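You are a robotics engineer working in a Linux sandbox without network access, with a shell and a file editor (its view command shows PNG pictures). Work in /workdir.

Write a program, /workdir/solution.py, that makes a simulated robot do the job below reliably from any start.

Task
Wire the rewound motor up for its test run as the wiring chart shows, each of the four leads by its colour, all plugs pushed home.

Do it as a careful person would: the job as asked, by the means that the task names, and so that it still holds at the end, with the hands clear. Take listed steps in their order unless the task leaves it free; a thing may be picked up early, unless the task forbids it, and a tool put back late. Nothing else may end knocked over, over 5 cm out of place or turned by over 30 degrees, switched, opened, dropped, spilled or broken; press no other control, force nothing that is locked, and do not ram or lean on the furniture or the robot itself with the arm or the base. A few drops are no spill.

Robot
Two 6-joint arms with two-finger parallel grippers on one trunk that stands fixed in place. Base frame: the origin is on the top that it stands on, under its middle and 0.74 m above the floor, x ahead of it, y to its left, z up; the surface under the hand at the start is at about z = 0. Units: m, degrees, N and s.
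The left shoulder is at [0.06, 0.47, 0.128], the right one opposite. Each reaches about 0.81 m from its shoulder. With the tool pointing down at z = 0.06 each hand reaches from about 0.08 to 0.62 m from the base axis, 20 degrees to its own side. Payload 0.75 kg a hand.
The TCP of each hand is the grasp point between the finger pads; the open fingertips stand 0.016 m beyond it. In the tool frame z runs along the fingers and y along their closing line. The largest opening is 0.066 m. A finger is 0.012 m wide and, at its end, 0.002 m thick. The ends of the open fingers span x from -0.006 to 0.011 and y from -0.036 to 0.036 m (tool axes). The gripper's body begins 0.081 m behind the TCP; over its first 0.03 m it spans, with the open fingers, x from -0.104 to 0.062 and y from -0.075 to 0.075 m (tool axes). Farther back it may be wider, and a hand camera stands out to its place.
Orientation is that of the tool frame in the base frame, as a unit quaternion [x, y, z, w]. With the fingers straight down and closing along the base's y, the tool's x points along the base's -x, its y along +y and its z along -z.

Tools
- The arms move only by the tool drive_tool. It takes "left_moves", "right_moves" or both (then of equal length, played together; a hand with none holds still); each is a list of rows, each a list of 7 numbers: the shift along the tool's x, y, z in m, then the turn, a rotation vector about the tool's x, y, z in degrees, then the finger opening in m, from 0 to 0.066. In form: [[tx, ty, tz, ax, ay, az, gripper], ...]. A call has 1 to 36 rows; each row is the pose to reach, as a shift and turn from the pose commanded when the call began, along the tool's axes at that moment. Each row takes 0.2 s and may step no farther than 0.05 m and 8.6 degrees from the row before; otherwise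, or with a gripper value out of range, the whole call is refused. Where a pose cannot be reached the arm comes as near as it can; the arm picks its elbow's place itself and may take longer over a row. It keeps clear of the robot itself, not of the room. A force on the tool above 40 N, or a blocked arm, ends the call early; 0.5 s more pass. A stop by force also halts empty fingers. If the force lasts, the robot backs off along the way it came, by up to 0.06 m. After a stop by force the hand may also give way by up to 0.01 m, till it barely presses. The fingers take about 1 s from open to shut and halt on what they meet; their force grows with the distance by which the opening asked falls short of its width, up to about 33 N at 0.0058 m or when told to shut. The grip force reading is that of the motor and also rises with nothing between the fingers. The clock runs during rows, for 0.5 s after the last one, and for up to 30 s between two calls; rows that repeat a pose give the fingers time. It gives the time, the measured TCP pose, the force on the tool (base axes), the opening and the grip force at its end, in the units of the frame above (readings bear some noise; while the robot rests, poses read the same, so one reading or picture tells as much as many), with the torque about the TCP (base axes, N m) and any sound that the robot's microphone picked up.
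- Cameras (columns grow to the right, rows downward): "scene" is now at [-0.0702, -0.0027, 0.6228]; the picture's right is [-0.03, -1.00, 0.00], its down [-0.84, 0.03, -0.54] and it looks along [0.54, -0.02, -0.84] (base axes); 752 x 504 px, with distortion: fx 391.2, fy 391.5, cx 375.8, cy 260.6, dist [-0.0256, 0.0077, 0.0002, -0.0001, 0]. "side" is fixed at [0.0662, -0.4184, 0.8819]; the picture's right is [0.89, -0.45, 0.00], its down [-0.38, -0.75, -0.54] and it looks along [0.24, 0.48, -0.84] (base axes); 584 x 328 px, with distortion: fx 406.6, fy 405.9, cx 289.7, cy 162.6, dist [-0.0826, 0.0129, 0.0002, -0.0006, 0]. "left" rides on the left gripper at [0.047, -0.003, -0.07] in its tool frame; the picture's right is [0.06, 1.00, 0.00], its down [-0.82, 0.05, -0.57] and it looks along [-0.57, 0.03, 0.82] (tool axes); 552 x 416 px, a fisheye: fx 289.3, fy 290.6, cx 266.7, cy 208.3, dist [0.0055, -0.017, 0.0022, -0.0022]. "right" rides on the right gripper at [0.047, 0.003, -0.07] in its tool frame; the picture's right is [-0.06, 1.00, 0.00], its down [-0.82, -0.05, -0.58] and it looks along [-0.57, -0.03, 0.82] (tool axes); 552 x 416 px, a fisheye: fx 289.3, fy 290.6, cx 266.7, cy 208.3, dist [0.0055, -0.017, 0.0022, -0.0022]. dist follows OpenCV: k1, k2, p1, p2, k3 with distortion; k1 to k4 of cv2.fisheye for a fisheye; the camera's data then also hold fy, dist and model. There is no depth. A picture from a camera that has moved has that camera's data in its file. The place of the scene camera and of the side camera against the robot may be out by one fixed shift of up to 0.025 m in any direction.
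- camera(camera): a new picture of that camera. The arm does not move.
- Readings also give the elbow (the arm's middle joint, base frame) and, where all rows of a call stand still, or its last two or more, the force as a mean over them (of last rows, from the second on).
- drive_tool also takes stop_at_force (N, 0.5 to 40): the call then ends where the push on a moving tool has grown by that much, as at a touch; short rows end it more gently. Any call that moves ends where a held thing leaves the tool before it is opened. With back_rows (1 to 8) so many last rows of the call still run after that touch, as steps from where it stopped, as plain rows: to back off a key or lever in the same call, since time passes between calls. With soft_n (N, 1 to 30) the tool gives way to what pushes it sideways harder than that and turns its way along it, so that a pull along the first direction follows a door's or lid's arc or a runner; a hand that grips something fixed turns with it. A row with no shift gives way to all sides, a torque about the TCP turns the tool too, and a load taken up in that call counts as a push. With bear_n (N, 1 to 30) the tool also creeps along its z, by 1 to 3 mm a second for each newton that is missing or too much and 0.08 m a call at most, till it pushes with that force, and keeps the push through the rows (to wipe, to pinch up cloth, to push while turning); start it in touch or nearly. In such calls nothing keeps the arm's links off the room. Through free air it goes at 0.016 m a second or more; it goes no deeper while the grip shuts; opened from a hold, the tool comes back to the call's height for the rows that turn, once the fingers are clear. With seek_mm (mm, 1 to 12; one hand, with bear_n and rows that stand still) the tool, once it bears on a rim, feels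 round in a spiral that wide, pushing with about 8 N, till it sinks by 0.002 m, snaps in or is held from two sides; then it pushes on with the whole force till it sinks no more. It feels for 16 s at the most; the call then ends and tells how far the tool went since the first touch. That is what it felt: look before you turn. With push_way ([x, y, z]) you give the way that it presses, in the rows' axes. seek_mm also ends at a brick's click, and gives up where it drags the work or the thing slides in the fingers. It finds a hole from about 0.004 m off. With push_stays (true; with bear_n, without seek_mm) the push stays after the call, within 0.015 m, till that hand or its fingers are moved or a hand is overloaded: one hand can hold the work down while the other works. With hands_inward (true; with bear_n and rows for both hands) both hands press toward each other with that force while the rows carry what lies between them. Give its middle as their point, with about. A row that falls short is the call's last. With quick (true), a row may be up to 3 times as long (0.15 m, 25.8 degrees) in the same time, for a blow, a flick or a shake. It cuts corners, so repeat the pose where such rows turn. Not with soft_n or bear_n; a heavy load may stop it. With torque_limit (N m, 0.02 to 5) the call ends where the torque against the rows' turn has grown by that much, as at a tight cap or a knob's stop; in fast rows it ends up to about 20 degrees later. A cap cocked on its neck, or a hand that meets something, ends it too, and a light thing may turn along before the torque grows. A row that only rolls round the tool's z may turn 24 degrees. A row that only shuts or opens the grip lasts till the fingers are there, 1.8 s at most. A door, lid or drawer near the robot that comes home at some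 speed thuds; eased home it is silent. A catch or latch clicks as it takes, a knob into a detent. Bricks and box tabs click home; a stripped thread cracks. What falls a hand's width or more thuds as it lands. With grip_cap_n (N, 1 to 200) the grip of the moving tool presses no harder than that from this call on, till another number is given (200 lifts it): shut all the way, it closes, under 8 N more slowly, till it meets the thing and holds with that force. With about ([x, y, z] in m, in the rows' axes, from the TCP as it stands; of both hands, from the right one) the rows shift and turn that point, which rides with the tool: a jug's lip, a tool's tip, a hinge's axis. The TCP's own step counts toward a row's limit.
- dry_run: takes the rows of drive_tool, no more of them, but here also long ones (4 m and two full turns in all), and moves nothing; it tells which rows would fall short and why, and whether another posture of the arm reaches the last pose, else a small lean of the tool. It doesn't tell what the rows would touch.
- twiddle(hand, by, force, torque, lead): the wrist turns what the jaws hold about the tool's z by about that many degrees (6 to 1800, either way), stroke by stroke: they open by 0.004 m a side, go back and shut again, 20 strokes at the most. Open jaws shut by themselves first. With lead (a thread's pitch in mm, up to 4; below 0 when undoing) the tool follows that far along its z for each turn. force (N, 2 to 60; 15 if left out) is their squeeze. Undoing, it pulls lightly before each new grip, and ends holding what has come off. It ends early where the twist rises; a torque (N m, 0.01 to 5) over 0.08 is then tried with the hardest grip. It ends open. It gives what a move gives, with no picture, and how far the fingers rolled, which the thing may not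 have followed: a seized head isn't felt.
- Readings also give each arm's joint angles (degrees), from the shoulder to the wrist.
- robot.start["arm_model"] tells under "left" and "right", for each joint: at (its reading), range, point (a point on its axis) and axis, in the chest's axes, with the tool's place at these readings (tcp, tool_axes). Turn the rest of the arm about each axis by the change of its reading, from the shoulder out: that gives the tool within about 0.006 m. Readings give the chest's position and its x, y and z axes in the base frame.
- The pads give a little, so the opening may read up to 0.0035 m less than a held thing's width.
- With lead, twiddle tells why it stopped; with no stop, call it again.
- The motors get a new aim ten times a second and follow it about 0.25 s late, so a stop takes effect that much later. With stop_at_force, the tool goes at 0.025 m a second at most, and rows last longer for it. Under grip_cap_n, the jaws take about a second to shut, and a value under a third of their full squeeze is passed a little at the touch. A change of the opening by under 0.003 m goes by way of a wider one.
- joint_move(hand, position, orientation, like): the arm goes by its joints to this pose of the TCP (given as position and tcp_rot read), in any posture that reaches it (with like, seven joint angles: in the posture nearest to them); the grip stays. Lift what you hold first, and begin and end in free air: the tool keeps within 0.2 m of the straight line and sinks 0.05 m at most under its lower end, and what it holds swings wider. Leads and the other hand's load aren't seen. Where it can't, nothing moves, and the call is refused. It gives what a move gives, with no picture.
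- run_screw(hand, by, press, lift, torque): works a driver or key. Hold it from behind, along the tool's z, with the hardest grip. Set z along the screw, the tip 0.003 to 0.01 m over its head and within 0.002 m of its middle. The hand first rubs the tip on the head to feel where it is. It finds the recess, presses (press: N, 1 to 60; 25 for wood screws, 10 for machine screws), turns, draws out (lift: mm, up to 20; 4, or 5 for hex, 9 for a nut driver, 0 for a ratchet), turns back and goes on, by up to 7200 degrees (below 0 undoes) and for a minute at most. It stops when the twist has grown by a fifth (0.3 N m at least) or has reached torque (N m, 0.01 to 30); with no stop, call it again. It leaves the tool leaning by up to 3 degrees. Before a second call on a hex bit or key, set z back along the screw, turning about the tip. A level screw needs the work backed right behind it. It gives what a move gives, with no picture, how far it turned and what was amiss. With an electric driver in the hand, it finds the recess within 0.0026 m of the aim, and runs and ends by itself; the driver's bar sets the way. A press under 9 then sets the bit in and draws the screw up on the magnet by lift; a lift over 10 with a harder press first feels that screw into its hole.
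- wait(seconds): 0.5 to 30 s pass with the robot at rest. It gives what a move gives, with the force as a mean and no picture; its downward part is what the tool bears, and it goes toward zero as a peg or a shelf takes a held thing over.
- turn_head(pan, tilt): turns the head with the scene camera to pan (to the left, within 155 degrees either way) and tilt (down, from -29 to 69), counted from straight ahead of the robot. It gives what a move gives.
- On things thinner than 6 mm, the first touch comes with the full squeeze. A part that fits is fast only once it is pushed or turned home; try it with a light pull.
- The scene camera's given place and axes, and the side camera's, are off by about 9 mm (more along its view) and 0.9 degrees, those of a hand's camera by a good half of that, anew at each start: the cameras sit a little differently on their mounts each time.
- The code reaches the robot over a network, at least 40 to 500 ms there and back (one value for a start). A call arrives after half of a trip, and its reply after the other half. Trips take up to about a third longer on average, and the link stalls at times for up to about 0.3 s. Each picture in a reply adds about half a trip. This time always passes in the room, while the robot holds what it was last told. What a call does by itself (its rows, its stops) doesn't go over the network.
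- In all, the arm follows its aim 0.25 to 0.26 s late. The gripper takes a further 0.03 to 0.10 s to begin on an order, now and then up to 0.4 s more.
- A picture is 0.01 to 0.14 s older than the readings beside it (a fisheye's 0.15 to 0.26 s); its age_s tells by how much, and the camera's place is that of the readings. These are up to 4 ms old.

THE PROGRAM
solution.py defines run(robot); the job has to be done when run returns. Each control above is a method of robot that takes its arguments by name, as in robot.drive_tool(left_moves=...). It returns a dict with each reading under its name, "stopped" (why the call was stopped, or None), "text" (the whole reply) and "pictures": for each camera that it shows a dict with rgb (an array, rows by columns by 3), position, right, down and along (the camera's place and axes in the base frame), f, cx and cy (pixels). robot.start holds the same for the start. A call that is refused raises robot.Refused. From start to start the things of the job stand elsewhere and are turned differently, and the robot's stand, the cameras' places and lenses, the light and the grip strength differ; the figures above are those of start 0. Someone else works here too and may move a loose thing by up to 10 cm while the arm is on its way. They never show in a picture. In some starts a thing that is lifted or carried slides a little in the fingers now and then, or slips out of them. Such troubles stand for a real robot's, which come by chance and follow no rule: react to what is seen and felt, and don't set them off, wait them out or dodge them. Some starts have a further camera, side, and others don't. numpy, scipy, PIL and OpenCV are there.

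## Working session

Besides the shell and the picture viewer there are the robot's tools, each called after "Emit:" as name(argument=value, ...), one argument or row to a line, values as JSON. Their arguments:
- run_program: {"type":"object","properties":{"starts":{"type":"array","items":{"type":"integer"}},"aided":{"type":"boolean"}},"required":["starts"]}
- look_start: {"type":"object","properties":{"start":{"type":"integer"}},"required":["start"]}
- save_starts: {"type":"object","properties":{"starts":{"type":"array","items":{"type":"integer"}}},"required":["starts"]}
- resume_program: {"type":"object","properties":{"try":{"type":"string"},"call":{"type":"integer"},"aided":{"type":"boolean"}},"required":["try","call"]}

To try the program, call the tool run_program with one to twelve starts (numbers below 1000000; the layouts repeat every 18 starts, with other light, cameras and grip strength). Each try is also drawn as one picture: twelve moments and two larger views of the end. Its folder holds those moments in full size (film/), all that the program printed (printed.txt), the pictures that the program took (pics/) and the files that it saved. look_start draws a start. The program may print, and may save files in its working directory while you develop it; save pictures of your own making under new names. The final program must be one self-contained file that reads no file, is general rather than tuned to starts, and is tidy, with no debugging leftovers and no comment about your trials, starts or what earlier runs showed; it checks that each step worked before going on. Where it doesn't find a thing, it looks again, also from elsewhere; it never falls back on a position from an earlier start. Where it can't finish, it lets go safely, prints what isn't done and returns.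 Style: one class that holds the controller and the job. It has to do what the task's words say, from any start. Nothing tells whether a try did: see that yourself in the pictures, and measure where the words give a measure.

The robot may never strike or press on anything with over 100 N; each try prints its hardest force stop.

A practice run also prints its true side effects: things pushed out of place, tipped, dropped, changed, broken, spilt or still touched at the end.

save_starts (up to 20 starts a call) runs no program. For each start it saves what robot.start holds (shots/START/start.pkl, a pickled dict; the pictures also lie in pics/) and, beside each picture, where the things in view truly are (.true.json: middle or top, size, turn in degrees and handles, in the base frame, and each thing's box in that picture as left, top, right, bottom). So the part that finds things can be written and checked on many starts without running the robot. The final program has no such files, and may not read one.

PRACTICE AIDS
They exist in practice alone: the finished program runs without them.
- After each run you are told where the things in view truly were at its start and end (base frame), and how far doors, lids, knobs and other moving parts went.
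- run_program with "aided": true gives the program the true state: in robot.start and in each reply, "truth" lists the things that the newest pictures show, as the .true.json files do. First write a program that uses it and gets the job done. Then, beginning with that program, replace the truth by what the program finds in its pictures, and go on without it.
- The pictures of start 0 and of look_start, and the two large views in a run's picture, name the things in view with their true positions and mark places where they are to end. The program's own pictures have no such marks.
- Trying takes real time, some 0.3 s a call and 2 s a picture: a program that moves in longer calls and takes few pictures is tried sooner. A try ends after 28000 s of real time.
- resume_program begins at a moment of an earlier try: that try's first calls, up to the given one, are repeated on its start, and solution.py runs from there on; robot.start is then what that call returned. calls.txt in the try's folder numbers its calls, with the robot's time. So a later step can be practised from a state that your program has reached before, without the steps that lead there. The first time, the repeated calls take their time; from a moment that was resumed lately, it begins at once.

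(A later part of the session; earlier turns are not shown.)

Emit:
run_program(
  starts=[72,74,75,76,77,78,79,81,82,83,84,88],
  aided=true,
)

```text
start 72: the program ran to its end; ended at 939 s after 621 calls; force stops 0; side effects: none; picture: runs/024_start72/film.png
truly, at the start (base frame, m): red test lead middle [0.355, 0.259, 0.003]; red test plug middle [0.259, 0.293, 0.006], turned -110.0 degrees; red test plug middle [0.244, 0.254, 0.006], turned -110.0 degrees; black test lead middle [0.369, 0.363, 0.003]; black test plug middle [0.269, 0.403, 0.006], turned -101.0 degrees; black test plug middle [0.261, 0.362, 0.006], turned -101.0 degrees; yellow test lead middle [0.385, -0.3, 0.003]; yellow test plug middle [0.277, -0.304, 0.006], turned -77.0 degrees; yellow test plug middle [0.287, -0.345, 0.006], turned -77.0 degrees; blue test lead middle [0.241, -0.175, 0.004]; blue test plug middle [0.169, -0.114, 0.006], turned -66.0 degrees; blue test plug middle [0.186, -0.152, 0.006], turned -66.0 degrees; wiring chart middle [0.613, 0.024, 0.133], turned -92.0 degrees
truly, at the end (base frame, m): red test lead middle [0.275, 0.158, 0.075]; red test plug middle [0.285, 0.211, 0.052], turned -91.0 degrees; red test plug middle [0.272, 0.048, 0.052], turned 102.0 degrees; black test lead middle [0.315, 0.123, 0.136]; black test plug middle [0.272, 0.084, 0.052], turned -151.0 degrees; black test plug middle [0.285, 0.169, 0.052], turned -100.0 degrees; yellow test lead middle [0.324, -0.046, 0.116]; yellow test plug middle [0.283, -0.109, 0.052], turned -83.0 degrees; yellow test plug middle [0.272, 0.012, 0.052], turned -11.0 degrees; blue test lead middle [0.259, -0.107, 0.056]; blue test plug middle [0.283, -0.151, 0.052], turned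 -82.0 degrees; blue test plug middle [0.272, -0.024, 0.052], turned -70.0 degrees; slot insulator middle [0.231, 0.556, 0.028], turned 0.0 degrees; slot insulator middle [0.231, 0.59, 0.028], turned 0.0 degrees; knurled lock nut middle [0.315, 0.58, 0.007], turned -90.0 degrees; slot insulator middle [0.231, 0.624, 0.028], turned 0.0 degrees
All four leads are wired as the chart shows, and all plugs are home.
snappopsnappopsnapsnapsnapsnapsnapsnapsnapsnap

start 74: the program ran to its end; ended at 688 s after 466 calls; force stops 0; side effects: none; picture: runs/024_start74/film.png
truly, at the start (base frame, m): red test lead middle [0.229, 0.306, 0.006]; red test plug middle [0.13, 0.261, 0.006], turned -56.0 degrees; red test plug middle [0.154, 0.227, 0.006], turned -56.0 degrees; black test lead middle [0.336, 0.262, 0.003]; black test plug middle [0.239, 0.296, 0.006], turned -111.0 degrees; black test plug middle [0.225, 0.257, 0.006], turned -111.0 degrees; yellow test lead middle [0.371, -0.295, 0.003]; yellow test plug middle [0.263, -0.297, 0.006], turned -78.0 degrees; yellow test plug middle [0.271, -0.338, 0.006], turned -78.0 degrees; blue test lead middle [0.202, -0.086, 0.008]; blue test plug middle [0.122, -0.14, 0.006], turned -55.0 degrees; blue test plug middle [0.146, -0.174, 0.006], turned -55.0 degrees; wiring chart middle [0.609, -0.007, 0.133], turned -89.0 degrees
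truly, at the end (base frame, m): red test lead middle [0.284, 0.166, 0.094]; red test plug middle [0.272, 0.048, 0.052], turned -158.0 degrees; red test plug middle [0.285, 0.211, 0.052], turned -97.0 degrees; black test lead middle [0.321, 0.13, 0.129]; black test plug middle [0.285, 0.169, 0.052], turned -98.0 degrees; black test plug middle [0.272, 0.084, 0.052], turned -18.0 degrees; yellow test lead middle [0.296, -0.049, 0.14]; yellow test plug middle [0.283, -0.109, 0.052], turned -85.0 degrees; yellow test plug middle [0.272, 0.012, 0.052], turned -15.0 degrees; blue test lead middle [0.309, -0.076, 0.112]; blue test plug middle [0.283, -0.151, 0.052], turned -84.0 degrees; blue test plug middle [0.272, -0.024, 0.052], turned 35.0 degrees; slot insulator middle [0.231, 0.556, 0.028], turned 0.0 degrees; slot insulator middle [0.231, 0.59, 0.028], turned 0.0 degrees; knurled lock nut middle [0.315, 0.58, 0.007], turned -90.0 degrees; slot insulator middle [0.231, 0.624, 0.028], turned 0.0 degrees
All four leads are wired as the chart shows, and all plugs are home.
snapsnapsnapsnapsnapsnapsnapsnap

start 75: the program ran to its end; ended at 720 s after 487 calls; force stops 0; side effects: none; picture: runs/024_start75/film.png
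truly, at the start (base frame, m): red test lead middle [0.47, 0.285, 0.003]; red test plug middle [0.361, 0.294, 0.006], turned -83.0 degrees; red test plug middle [0.366, 0.252, 0.006], turned -83.0 degrees; black test lead middle [0.384, 0.354, 0.003]; black test plug middle [0.29, 0.407, 0.006], turned -108.0 degrees; black test plug middle [0.277, 0.368, 0.006], turned -108.0 degrees; yellow test lead middle [0.243, -0.226, 0.003]; yellow test plug middle [0.135, -0.214, 0.006], turned -55.0 degrees; yellow test plug middle [0.159, -0.249, 0.006], turned -55.0 degrees; blue test lead middle [0.211, -0.144, 0.003]; blue test plug middle [0.131, -0.091, 0.006], turned -68.0 degrees; blue test plug middle [0.146, -0.13, 0.006], turned -68.0 degrees; wiring chart middle [0.612, -0.001, 0.133], turned -92.0 degrees
truly, at the end (base frame, m): red test lead middle [0.254, 0.14, 0.075]; red test plug middle [0.285, 0.211, 0.052], turned -91.0 degrees; red test plug middle [0.272, 0.048, 0.052], turned -26.0 degrees; black test lead middle [0.315, 0.123, 0.136]; black test plug middle [0.272, 0.084, 0.052], turned -148.0 degrees; black test plug middle [0.285, 0.169, 0.052], turned -93.0 degrees; yellow test lead middle [0.323, -0.039, 0.11]; yellow test plug middle [0.283, -0.109, 0.052], turned -84.0 degrees; yellow test plug middle [0.272, 0.012, 0.052], turned -25.0 degrees; blue test lead middle [0.267, -0.123, 0.078]; blue test plug middle [0.272, -0.024, 0.052], turned -102.0 degrees; blue test plug middle [0.283, -0.151, 0.052], turned -83.0 degrees; slot insulator middle [0.231, 0.556, 0.028], turned 0.0 degrees; black shaft collar middle [0.315, 0.65, 0.01], turned -90.0 degrees; insulator peg board middle [0.23, 0.658, 0.012], turned -90.0 degrees
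All four leads are wired as the chart shows, and all plugs are home.
snapsnapsnapsnapsnapsnapsnapsnap

start 76: the program ran to its end; ended at 832 s after 520 calls; force stops 0; side effects: none; picture: runs/024_start76/film.png
truly, at the start (base frame, m): red test lead middle [0.28, 0.311, 0.004]; red test plug middle [0.172, 0.323, 0.006], turned -88.0 degrees; red test plug middle [0.175, 0.282, 0.006], turned -85.0 degrees; black test lead middle [0.347, 0.36, 0.003]; black test plug middle [0.259, 0.432, 0.006], turned -122.0 degrees; black test plug middle [0.255, 0.397, 0.006], turned -127.0 degrees; yellow test lead middle [0.303, -0.319, 0.003]; yellow test plug middle [0.195, -0.33, 0.006], turned -73.0 degrees; yellow test plug middle [0.207, -0.37, 0.006], turned -73.0 degrees; blue test lead middle [0.171, -0.158, 0.003]; blue test plug middle [0.098, -0.096, 0.006], turned -70.0 degrees; blue test plug middle [0.112, -0.135, 0.006], turned -70.0 degrees; wiring chart middle [0.571, -0.007, 0.133], turned -90.0 degrees
truly, at the end (base frame, m): red test lead middle [0.264, 0.126, 0.1]; red test plug middle [0.235, 0.211, 0.052], turned -92.0 degrees; red test plug middle [0.222, 0.048, 0.052], turned 2.0 degrees; black test lead middle [0.263, 0.123, 0.138]; black test plug middle [0.222, 0.084, 0.052], turned -143.0 degrees; black test plug middle [0.235, 0.169, 0.052], turned -100.0 degrees; yellow test lead middle [0.257, -0.047, 0.135]; yellow test plug middle [0.233, -0.109, 0.052], turned -77.0 degrees; yellow test plug middle [0.222, 0.012, 0.052], turned 1.0 degrees; blue test lead middle [0.213, -0.111, 0.06]; blue test plug middle [0.233, -0.151, 0.052], turned -82.0 degrees; blue test plug middle [0.222, -0.024, 0.052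], turned -76.0 degrees
All four leads are wired as the chart shows, and all plugs are home.
snapsnapsnapsnapsnapsnapsnapsnap

start 77: the program ran to its end; ended at 469 s after 365 calls; force stops 0; side effects: none; picture: runs/024_start77/film.png
truly, at the start (base frame, m): red test lead middle [0.281, 0.315, 0.003]; red test plug middle [0.173, 0.325, 0.006], turned -84.0 degrees; red test plug middle [0.177, 0.283, 0.006], turned -84.0 degrees; black test lead middle [0.326, 0.423, 0.003]; black test plug middle [0.218, 0.424, 0.006], turned -80.0 degrees; black test plug middle [0.226, 0.383, 0.006], turned -80.0 degrees; yellow test lead middle [0.402, -0.435, 0.003]; yellow test plug middle [0.328, -0.355, 0.006], turned -126.0 degrees; yellow test plug middle [0.303, -0.389, 0.006], turned -126.0 degrees; blue test lead middle [0.334, -0.204, 0.003]; blue test plug middle [0.224, -0.198, 0.006], turned -74.0 degrees; blue test plug middle [0.236, -0.238, 0.006], turned -74.0 degrees; wiring chart middle [0.614, -0.029, 0.133], turned -90.0 degrees; slot insulator middle [0.231, 0.556, 0.028], turned 0.0 degrees
truly, at the end (base frame, m): red test lead middle [0.311, 0.126, 0.119]; red test plug middle [0.272, 0.048, 0.052], turned -163.0 degrees; red test plug middle [0.285, 0.211, 0.052], turned -96.0 degrees; black test lead middle [0.307, 0.123, 0.141]; black test plug middle [0.272, 0.084, 0.052], turned -145.0 degrees; black test plug middle [0.285, 0.169, 0.052], turned -93.0 degrees; yellow test lead middle [0.305, -0.047, 0.135]; yellow test plug middle [0.283, -0.109, 0.052], turned -80.0 degrees; yellow test plug middle [0.272, 0.012, 0.052], turned -4.0 degrees; blue test lead middle [0.302, -0.083, 0.135]; blue test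 plug middle [0.283, -0.151, 0.052], turned -82.0 degrees; blue test plug middle [0.272, -0.024, 0.052], turned -12.0 degrees; slot insulator middle [0.231, 0.556, 0.028], turned 0.0 degrees; knurled lock nut middle [0.315, 0.58, 0.007], turned -90.0 degrees; slot insulator middle [0.231, 0.658, 0.028], turned 0.0 degrees; black shaft collar middle [0.315, 0.65, 0.01], turned -90.0 degrees
All four leads are wired as the chart shows, and all plugs are home.
snapsnapsnapsnapsnapsnapsnapsnap

start 78: the program ran to its end; ended at 553 s after 413 calls; force stops 0; side effects: none; picture: runs/024_start78/film.png
truly, at the start (base frame, m): red test lead middle [0.413, 0.247, 0.003]; red test plug middle [0.334, 0.319, 0.006], turned -126.0 degrees; red test plug middle [0.31, 0.285, 0.006], turned -126.0 degrees; black test lead middle [0.347, 0.415, 0.003]; black test plug middle [0.24, 0.427, 0.006], turned -85.0 degrees; black test plug middle [0.243, 0.386, 0.006], turned -85.0 degrees; yellow test lead middle [0.469, -0.358, 0.003]; yellow test plug middle [0.369, -0.317, 0.006], turned -101.0 degrees; yellow test plug middle [0.361, -0.358, 0.006], turned -101.0 degrees; blue test lead middle [0.297, -0.239, 0.003]; blue test plug middle [0.221, -0.162, 0.006], turned -124.0 degrees; blue test plug middle [0.197, -0.197, 0.006], turned -124.0 degrees; wiring chart middle [0.613, 0.024, 0.133], turned -89.0 degrees
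truly, at the end (base frame, m): red test lead middle [0.309, 0.129, 0.109]; red test plug middle [0.285, 0.211, 0.052], turned -94.0 degrees; red test plug middle [0.272, 0.048, 0.052], turned -53.0 degrees; black test lead middle [0.308, 0.122, 0.141]; black test plug middle [0.272, 0.084, 0.052], turned -159.0 degrees; black test plug middle [0.285, 0.169, 0.052], turned -102.0 degrees; yellow test lead middle [0.311, -0.047, 0.132]; yellow test plug middle [0.283, -0.109, 0.052], turned -83.0 degrees; yellow test plug middle [0.272, 0.012, 0.052], turned -30.0 degrees; blue test lead middle [0.313, -0.087, 0.119]; blue test plug middle [0.272, -0.024, 0.052], turned -153.0 degrees; blue test plug middle [0.283, -0.151, 0.052], turned -99.0 degrees; knurled lock nut middle [0.315, 0.58, 0.007], turned -90.0 degrees; slot insulator middle [0.231, 0.658, 0.028], turned 0.0 degrees; black shaft collar middle [0.315, 0.65, 0.01], turned -90.0 degrees; insulator peg board middle [0.23, 0.658, 0.012], turned -90.0 degrees
All four leads are wired as the chart shows, and all plugs are home.
snapsnapsnapsnapsnapsnapsnapsnap

start 79: the program ran to its end; ended at 781 s after 578 calls; force stops 0; side effects: none; picture: runs/024_start79/film.png
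truly, at the start (base frame, m): red test lead middle [0.224, 0.237, 0.004]; red test plug middle [0.156, 0.228, 0.006], turned -118.0 degrees; red test plug middle [0.136, 0.191, 0.006], turned -118.0 degrees; black test lead middle [0.314, 0.31, 0.003]; black test plug middle [0.208, 0.288, 0.006], turned -67.0 degrees; black test plug middle [0.225, 0.249, 0.006], turned -67.0 degrees; yellow test lead middle [0.438, -0.281, 0.003]; yellow test plug middle [0.341, -0.331, 0.006], turned -52.0 degrees; yellow test plug middle [0.367, -0.364, 0.006], turned -52.0 degrees; blue test lead middle [0.382, -0.225, 0.003]; blue test plug middle [0.286, -0.227, 0.006], turned -56.0 degrees; blue test plug middle [0.309, -0.262, 0.006], turned -56.0 degrees; wiring chart middle [0.613, -0.027, 0.133], turned -90.0 degrees
truly, at the end (base frame, m): red test lead middle [0.259, 0.151, 0.066]; red test plug middle [0.285, 0.211, 0.052], turned -91.0 degrees; red test plug middle [0.272, 0.048, 0.052], turned -84.0 degrees; black test lead middle [0.328, 0.136, 0.115]; black test plug middle [0.285, 0.169, 0.052], turned -89.0 degrees; black test plug middle [0.272, 0.084, 0.052], turned 7.0 degrees; yellow test lead middle [0.303, -0.047, 0.136]; yellow test plug middle [0.283, -0.109, 0.052], turned -84.0 degrees; yellow test plug middle [0.272, 0.012, 0.052], turned -2.0 degrees; blue test lead middle [0.267, -0.053, 0.098]; blue test plug middle [0.272, -0.024, 0.052], turned -167.0 degrees; blue test plug middle [0.283, -0.151, 0.052], turned -80.0 degrees; slot insulator middle [0.231, 0.556, 0.028], turned 0.0 degrees; slot insulator middle [0.231, 0.59, 0.028], turned 0.0 degrees; knurled lock nut middle [0.315, 0.58, 0.007], turned -90.0 degrees; slot insulator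 middle [0.231, 0.624, 0.028], turned 0.0 degrees
All four leads are wired as the chart shows, and all plugs are home.
snapsnapsnappopsnapsnapsnapsnapsnapsnap

start 81: the program ran to its end; ended at 651 s after 472 calls; force stops 0; side effects: none; picture: runs/024_start81/film.png
truly, at the start (base frame, m): red test lead middle [0.425, 0.264, 0.003]; red test plug middle [0.324, 0.302, 0.006], turned -99.0 degrees; red test plug middle [0.317, 0.261, 0.006], turned -99.0 degrees; black test lead middle [0.276, 0.327, 0.003]; black test plug middle [0.185, 0.359, 0.006], turned -118.0 degrees; black test plug middle [0.165, 0.322, 0.006], turned -118.0 degrees; yellow test lead middle [0.459, -0.4, 0.003]; yellow test plug middle [0.384, -0.322, 0.006], turned -125.0 degrees; yellow test plug middle [0.36, -0.356, 0.006], turned -125.0 degrees; blue test lead middle [0.289, -0.201, 0.003]; blue test plug middle [0.179, -0.19, 0.006], turned -72.0 degrees; blue test plug middle [0.192, -0.23, 0.006], turned -72.0 degrees; wiring chart middle [0.609, 0.036, 0.133], turned -90.0 degrees
truly, at the end (base frame, m): red test lead middle [0.281, 0.159, 0.071]; red test plug middle [0.285, 0.211, 0.052], turned -89.0 degrees; red test plug middle [0.272, 0.048, 0.052], turned 23.0 degrees; black test lead middle [0.284, 0.116, 0.148]; black test plug middle [0.272, 0.084, 0.052], turned -108.0 degrees; black test plug middle [0.285, 0.169, 0.052], turned -102.0 degrees; yellow test lead middle [0.31, -0.047, 0.132]; yellow test plug middle [0.283, -0.109, 0.052], turned -80.0 degrees; yellow test plug middle [0.272, 0.012, 0.052], turned -8.0 degrees; blue test lead middle [0.262, -0.118, 0.062]; blue test plug middle [0.283, -0.151, 0.052], turned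 -93.0 degrees; blue test plug middle [0.272, -0.024, 0.052], turned -72.0 degrees; slot insulator middle [0.231, 0.556, 0.028], turned 0.0 degrees; slot insulator middle [0.231, 0.59, 0.028], turned 0.0 degrees; knurled lock nut middle [0.315, 0.58, 0.007], turned -90.0 degrees; slot insulator middle [0.231, 0.624, 0.028], turned 0.0 degrees
All four leads are wired as the chart shows, and all plugs are home.
snappopsnapsnapsnapsnapsnapsnapsnapsnap

start 82: the program ran to its end; ended at 633 s after 405 calls; force stops 0; side effects: none; picture: runs/024_start82/film.png
truly, at the start (base frame, m): red test lead middle [0.362, 0.214, 0.003]; red test plug middle [0.262, 0.236, 0.006], turned -103.0 degrees; red test plug middle [0.253, 0.196, 0.006], turned -103.0 degrees; black test lead middle [0.276, 0.281, 0.003]; black test plug middle [0.181, 0.333, 0.006], turned -108.0 degrees; black test plug middle [0.168, 0.293, 0.006], turned -108.0 degrees; yellow test lead middle [0.363, -0.439, 0.003]; yellow test plug middle [0.264, -0.393, 0.006], turned -104.0 degrees; yellow test plug middle [0.254, -0.434, 0.006], turned -104.0 degrees; blue test lead middle [0.465, -0.326, 0.003]; blue test plug middle [0.368, -0.278, 0.006], turned -105.0 degrees; blue test plug middle [0.357, -0.318, 0.006], turned -105.0 degrees; wiring chart middle [0.619, -0.02, 0.133], turned -90.0 degrees
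truly, at the end (base frame, m): red test lead middle [0.294, 0.12, 0.08]; red test plug middle [0.285, 0.161, 0.052], turned -88.0 degrees; red test plug middle [0.272, -0.002, 0.052], turned -42.0 degrees; black test lead middle [0.309, 0.073, 0.141]; black test plug middle [0.272, 0.034, 0.052], turned -156.0 degrees; black test plug middle [0.285, 0.119, 0.052], turned -99.0 degrees; yellow test lead middle [0.306, -0.098, 0.136]; yellow test plug middle [0.283, -0.159, 0.052], turned -83.0 degrees; yellow test plug middle [0.272, -0.038, 0.052], turned -25.0 degrees; blue test lead middle [0.305, -0.136, 0.133]; blue test plug middle [0.283, -0.201, 0.052], turned -86.0 degrees; blue test plug middle [0.272, -0.074, 0.052], turned -35.0 degrees; slot insulator middle [0.231, 0.506, 0.028], turned 0.0 degrees; slot insulator middle [0.231, 0.54, 0.028], turned 0.0 degrees; knurled lock nut middle [0.315, 0.53, 0.007], turned -90.0 degrees; slot insulator middle [0.231, 0.574, 0.028], turned 0.0 degrees
All four leads are wired as the chart shows, and all plugs are home.
snappopsnapsnapsnapsnapsnapsnapsnapsnap

start 83: the program ran to its end; ended at 891 s after 599 calls; force stops 0; side effects: none; picture: runs/024_start83/film.png
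truly, at the start (base frame, m): red test lead middle [0.232, 0.129, 0.003]; red test plug middle [0.166, 0.1, 0.006], turned -101.0 degrees; red test plug middle [0.158, 0.059, 0.006], turned -101.0 degrees; black test lead middle [0.283, 0.3, 0.003]; black test plug middle [0.176, 0.287, 0.006], turned -72.0 degrees; black test plug middle [0.188, 0.247, 0.006], turned -72.0 degrees; yellow test lead middle [0.484, -0.398, 0.003]; yellow test plug middle [0.376, -0.391, 0.006], turned -82.0 degrees; yellow test plug middle [0.382, -0.433, 0.006], turned -82.0 degrees; blue test lead middle [0.237, -0.334, 0.003]; blue test plug middle [0.147, -0.274, 0.006], turned -112.0 degrees; blue test plug middle [0.131, -0.313, 0.006], turned -112.0 degrees; wiring chart middle [0.611, 0.046, 0.133], turned -88.0 degrees
truly, at the end (base frame, m): red test lead middle [0.26, 0.052, 0.067]; red test plug middle [0.285, 0.111, 0.052], turned -93.0 degrees; red test plug middle [0.272, -0.052, 0.052], turned -92.0 degrees; black test lead middle [0.292, 0.037, 0.081]; black test plug middle [0.285, 0.069, 0.052], turned -152.0 degrees; black test plug middle [0.272, -0.016, 0.052], turned 111.0 degrees; yellow test lead middle [0.307, -0.147, 0.135]; yellow test plug middle [0.283, -0.209, 0.052], turned -81.0 degrees; yellow test plug middle [0.272, -0.088, 0.052], turned -21.0 degrees; blue test lead middle [0.301, -0.188, 0.136]; blue test plug middle [0.283, -0.251, 0.052], turned -79.0 degrees; blue test plug middle [0.272, -0.124, 0.052], turned -14.0 degrees; black shaft collar middle [0.315, 0.55, 0.01], turned -90.0 degrees; insulator peg board middle [0.23, 0.558, 0.012], turned -90.0 degrees; green index plate middle [0.32, 0.63, 0.005], turned -90.0 degrees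; slot insulator middle [0.231, 0.66, 0.028], turned 0.0 degrees
All four leads are wired as the chart shows, and all plugs are home.
snapsnapsnappopsnapsnapsnapsnapsnapsnap

start 84: the program ran to its end; ended at 603 s after 456 calls; force stops 0; side effects: none; picture: runs/024_start84/film.png
truly, at the start (base frame, m): red test lead middle [0.348, 0.335, 0.003]; red test plug middle [0.24, 0.308, 0.006], turned -54.0 degrees; red test plug middle [0.265, 0.274, 0.006], turned -54.0 degrees; black test lead middle [0.409, 0.401, 0.003]; black test plug middle [0.302, 0.415, 0.006], turned -86.0 degrees; black test plug middle [0.305, 0.373, 0.006], turned -86.0 degrees; yellow test lead middle [0.273, -0.313, 0.003]; yellow test plug middle [0.17, -0.281, 0.006], turned -96.0 degrees; yellow test plug middle [0.165, -0.322, 0.006], turned -96.0 degrees; blue test lead middle [0.384, -0.271, 0.003]; blue test plug middle [0.288, -0.221, 0.006], turned -106.0 degrees; blue test plug middle [0.276, -0.261, 0.006], turned -106.0 degrees; wiring chart middle [0.604, -0.042, 0.133], turned -92.0 degrees
truly, at the end (base frame, m): red test lead middle [0.321, 0.118, 0.131]; red test plug middle [0.285, 0.211, 0.052], turned -95.0 degrees; red test plug middle [0.272, 0.048, 0.052], turned -52.0 degrees; black test lead middle [0.311, 0.123, 0.14]; black test plug middle [0.272, 0.084, 0.052], turned -144.0 degrees; black test plug middle [0.285, 0.169, 0.052], turned -95.0 degrees; yellow test lead middle [0.319, -0.044, 0.11]; yellow test plug middle [0.272, 0.012, 0.052], turned -169.0 degrees; yellow test plug middle [0.283, -0.109, 0.052], turned -86.0 degrees; blue test lead middle [0.317, -0.084, 0.107]; blue test plug middle [0.272,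 -0.024, 0.052], turned -156.0 degrees; blue test plug middle [0.283, -0.151, 0.052], turned -85.0 degrees; knurled lock nut middle [0.315, 0.58, 0.007], turned -90.0 degrees; slot insulator middle [0.231, 0.658, 0.028], turned 0.0 degrees; black shaft collar middle [0.315, 0.65, 0.01], turned -90.0 degrees; insulator peg board middle [0.23, 0.658, 0.012], turned -90.0 degrees
All four leads are wired as the chart shows, and all plugs are home.
snapsnapsnapsnapsnapsnapsnapsnap

start 88: the program ran to its end; ended at 550 s after 351 calls; force stops 0; side effects: none; picture: runs/024_start88/film.png
truly, at the start (base frame, m): red test lead middle [0.239, 0.313, 0.003]; red test plug middle [0.139, 0.269, 0.006], turned -55.0 degrees; red test plug middle [0.163, 0.235, 0.006], turned -55.0 degrees; black test lead middle [0.311, 0.425, 0.003]; black test plug middle [0.202, 0.425, 0.006], turned -79.0 degrees; black test plug middle [0.21, 0.384, 0.006], turned -79.0 degrees; yellow test lead middle [0.385, -0.289, 0.003]; yellow test plug middle [0.276, -0.293, 0.006], turned -77.0 degrees; yellow test plug middle [0.286, -0.334, 0.006], turned -77.0 degrees; blue test lead middle [0.187, -0.241, 0.003]; blue test plug middle [0.112, -0.164, 0.006], turned -125.0 degrees; blue test plug middle [0.088, -0.198, 0.006], turned -125.0 degrees; wiring chart middle [0.561, -0.003, 0.133], turned -91.0 degrees
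truly, at the end (base frame, m): red test lead middle [0.262, 0.128, 0.102]; red test plug middle [0.235, 0.211, 0.052], turned -89.0 degrees; red test plug middle [0.222, 0.048, 0.052], turned -42.0 degrees; black test lead middle [0.26, 0.123, 0.14]; black test plug middle [0.222, 0.084, 0.052], turned -147.0 degrees; black test plug middle [0.235, 0.169, 0.052], turned -97.0 degrees; yellow test lead middle [0.271, -0.043, 0.118]; yellow test plug middle [0.233, -0.109, 0.052], turned -82.0 degrees; yellow test plug middle [0.222, 0.012, 0.052], turned 2.0 degrees; blue test lead middle [0.253, -0.087, 0.134]; blue test plug middle [0.233, -0.151, 0.052], turned -78.0 degrees; blue test plug middle [0.222, -0.024, 0.052], turned -6.0 degrees; slot insulator middle [0.181, 0.556, 0.028], turned 0.0 degrees; knurled lock nut middle [0.265, 0.58, 0.007], turned -90.0 degrees; slot insulator middle [0.181, 0.59, 0.028], turned 0.0 degrees; slot insulator middle [0.181, 0.624, 0.028], turned 0.0 degrees
All four leads are wired as the chart shows, and all plugs are home.
snapsnapsnapsnapsnapsnapsnapsnap
```

```bash
cd /workdir && ls && wc -l src/*.py && cat dev/build.sh && cat dev/main.py && ls runs | tail -20
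```

```text
dev
pics
runs
shots
solution.py
src
start0
v
  462 src/a_head.py
   67 src/b0_room.py
  242 src/b_plugs.py
  137 src/c_locate.py
  173 src/d_motion.py
   60 src/e_survey.py
  440 src/f_job.py
 1581 total
cd /workdir; cat src/a_head.py src/b0_room.py src/b_plugs.py src/c_locate.py src/d_motion.py src/e_survey.py "$@" > solution.py


def run(robot):
    import sys,os; sys.path.insert(0,'/workdir/dev')
    from logrobot import LogRobot, traced
    from resume import NAMES
    robot=LogRobot(robot); w=Wiring(robot)
    traced(w,NAMES)
    if int(os.getcwd().split('start')[1].split('_')[0])>=900000:
        done=set(); s=w.search
        def search(arm,socket):
            if socket[0]=='motor' and socket not in done: done.add(socket); return None
            return s(arm,socket)
        w.search=search
    w.work(); print(w.sounds)
017_start900008
017_start900010
018_start66
019_start43
020_start64
021_start64
022_start66
023_start64
024_start72
024_start74
024_start75
024_start76
024_start77
024_start78
024_start79
024_start81
024_start82
024_start83
024_start84
024_start88
```

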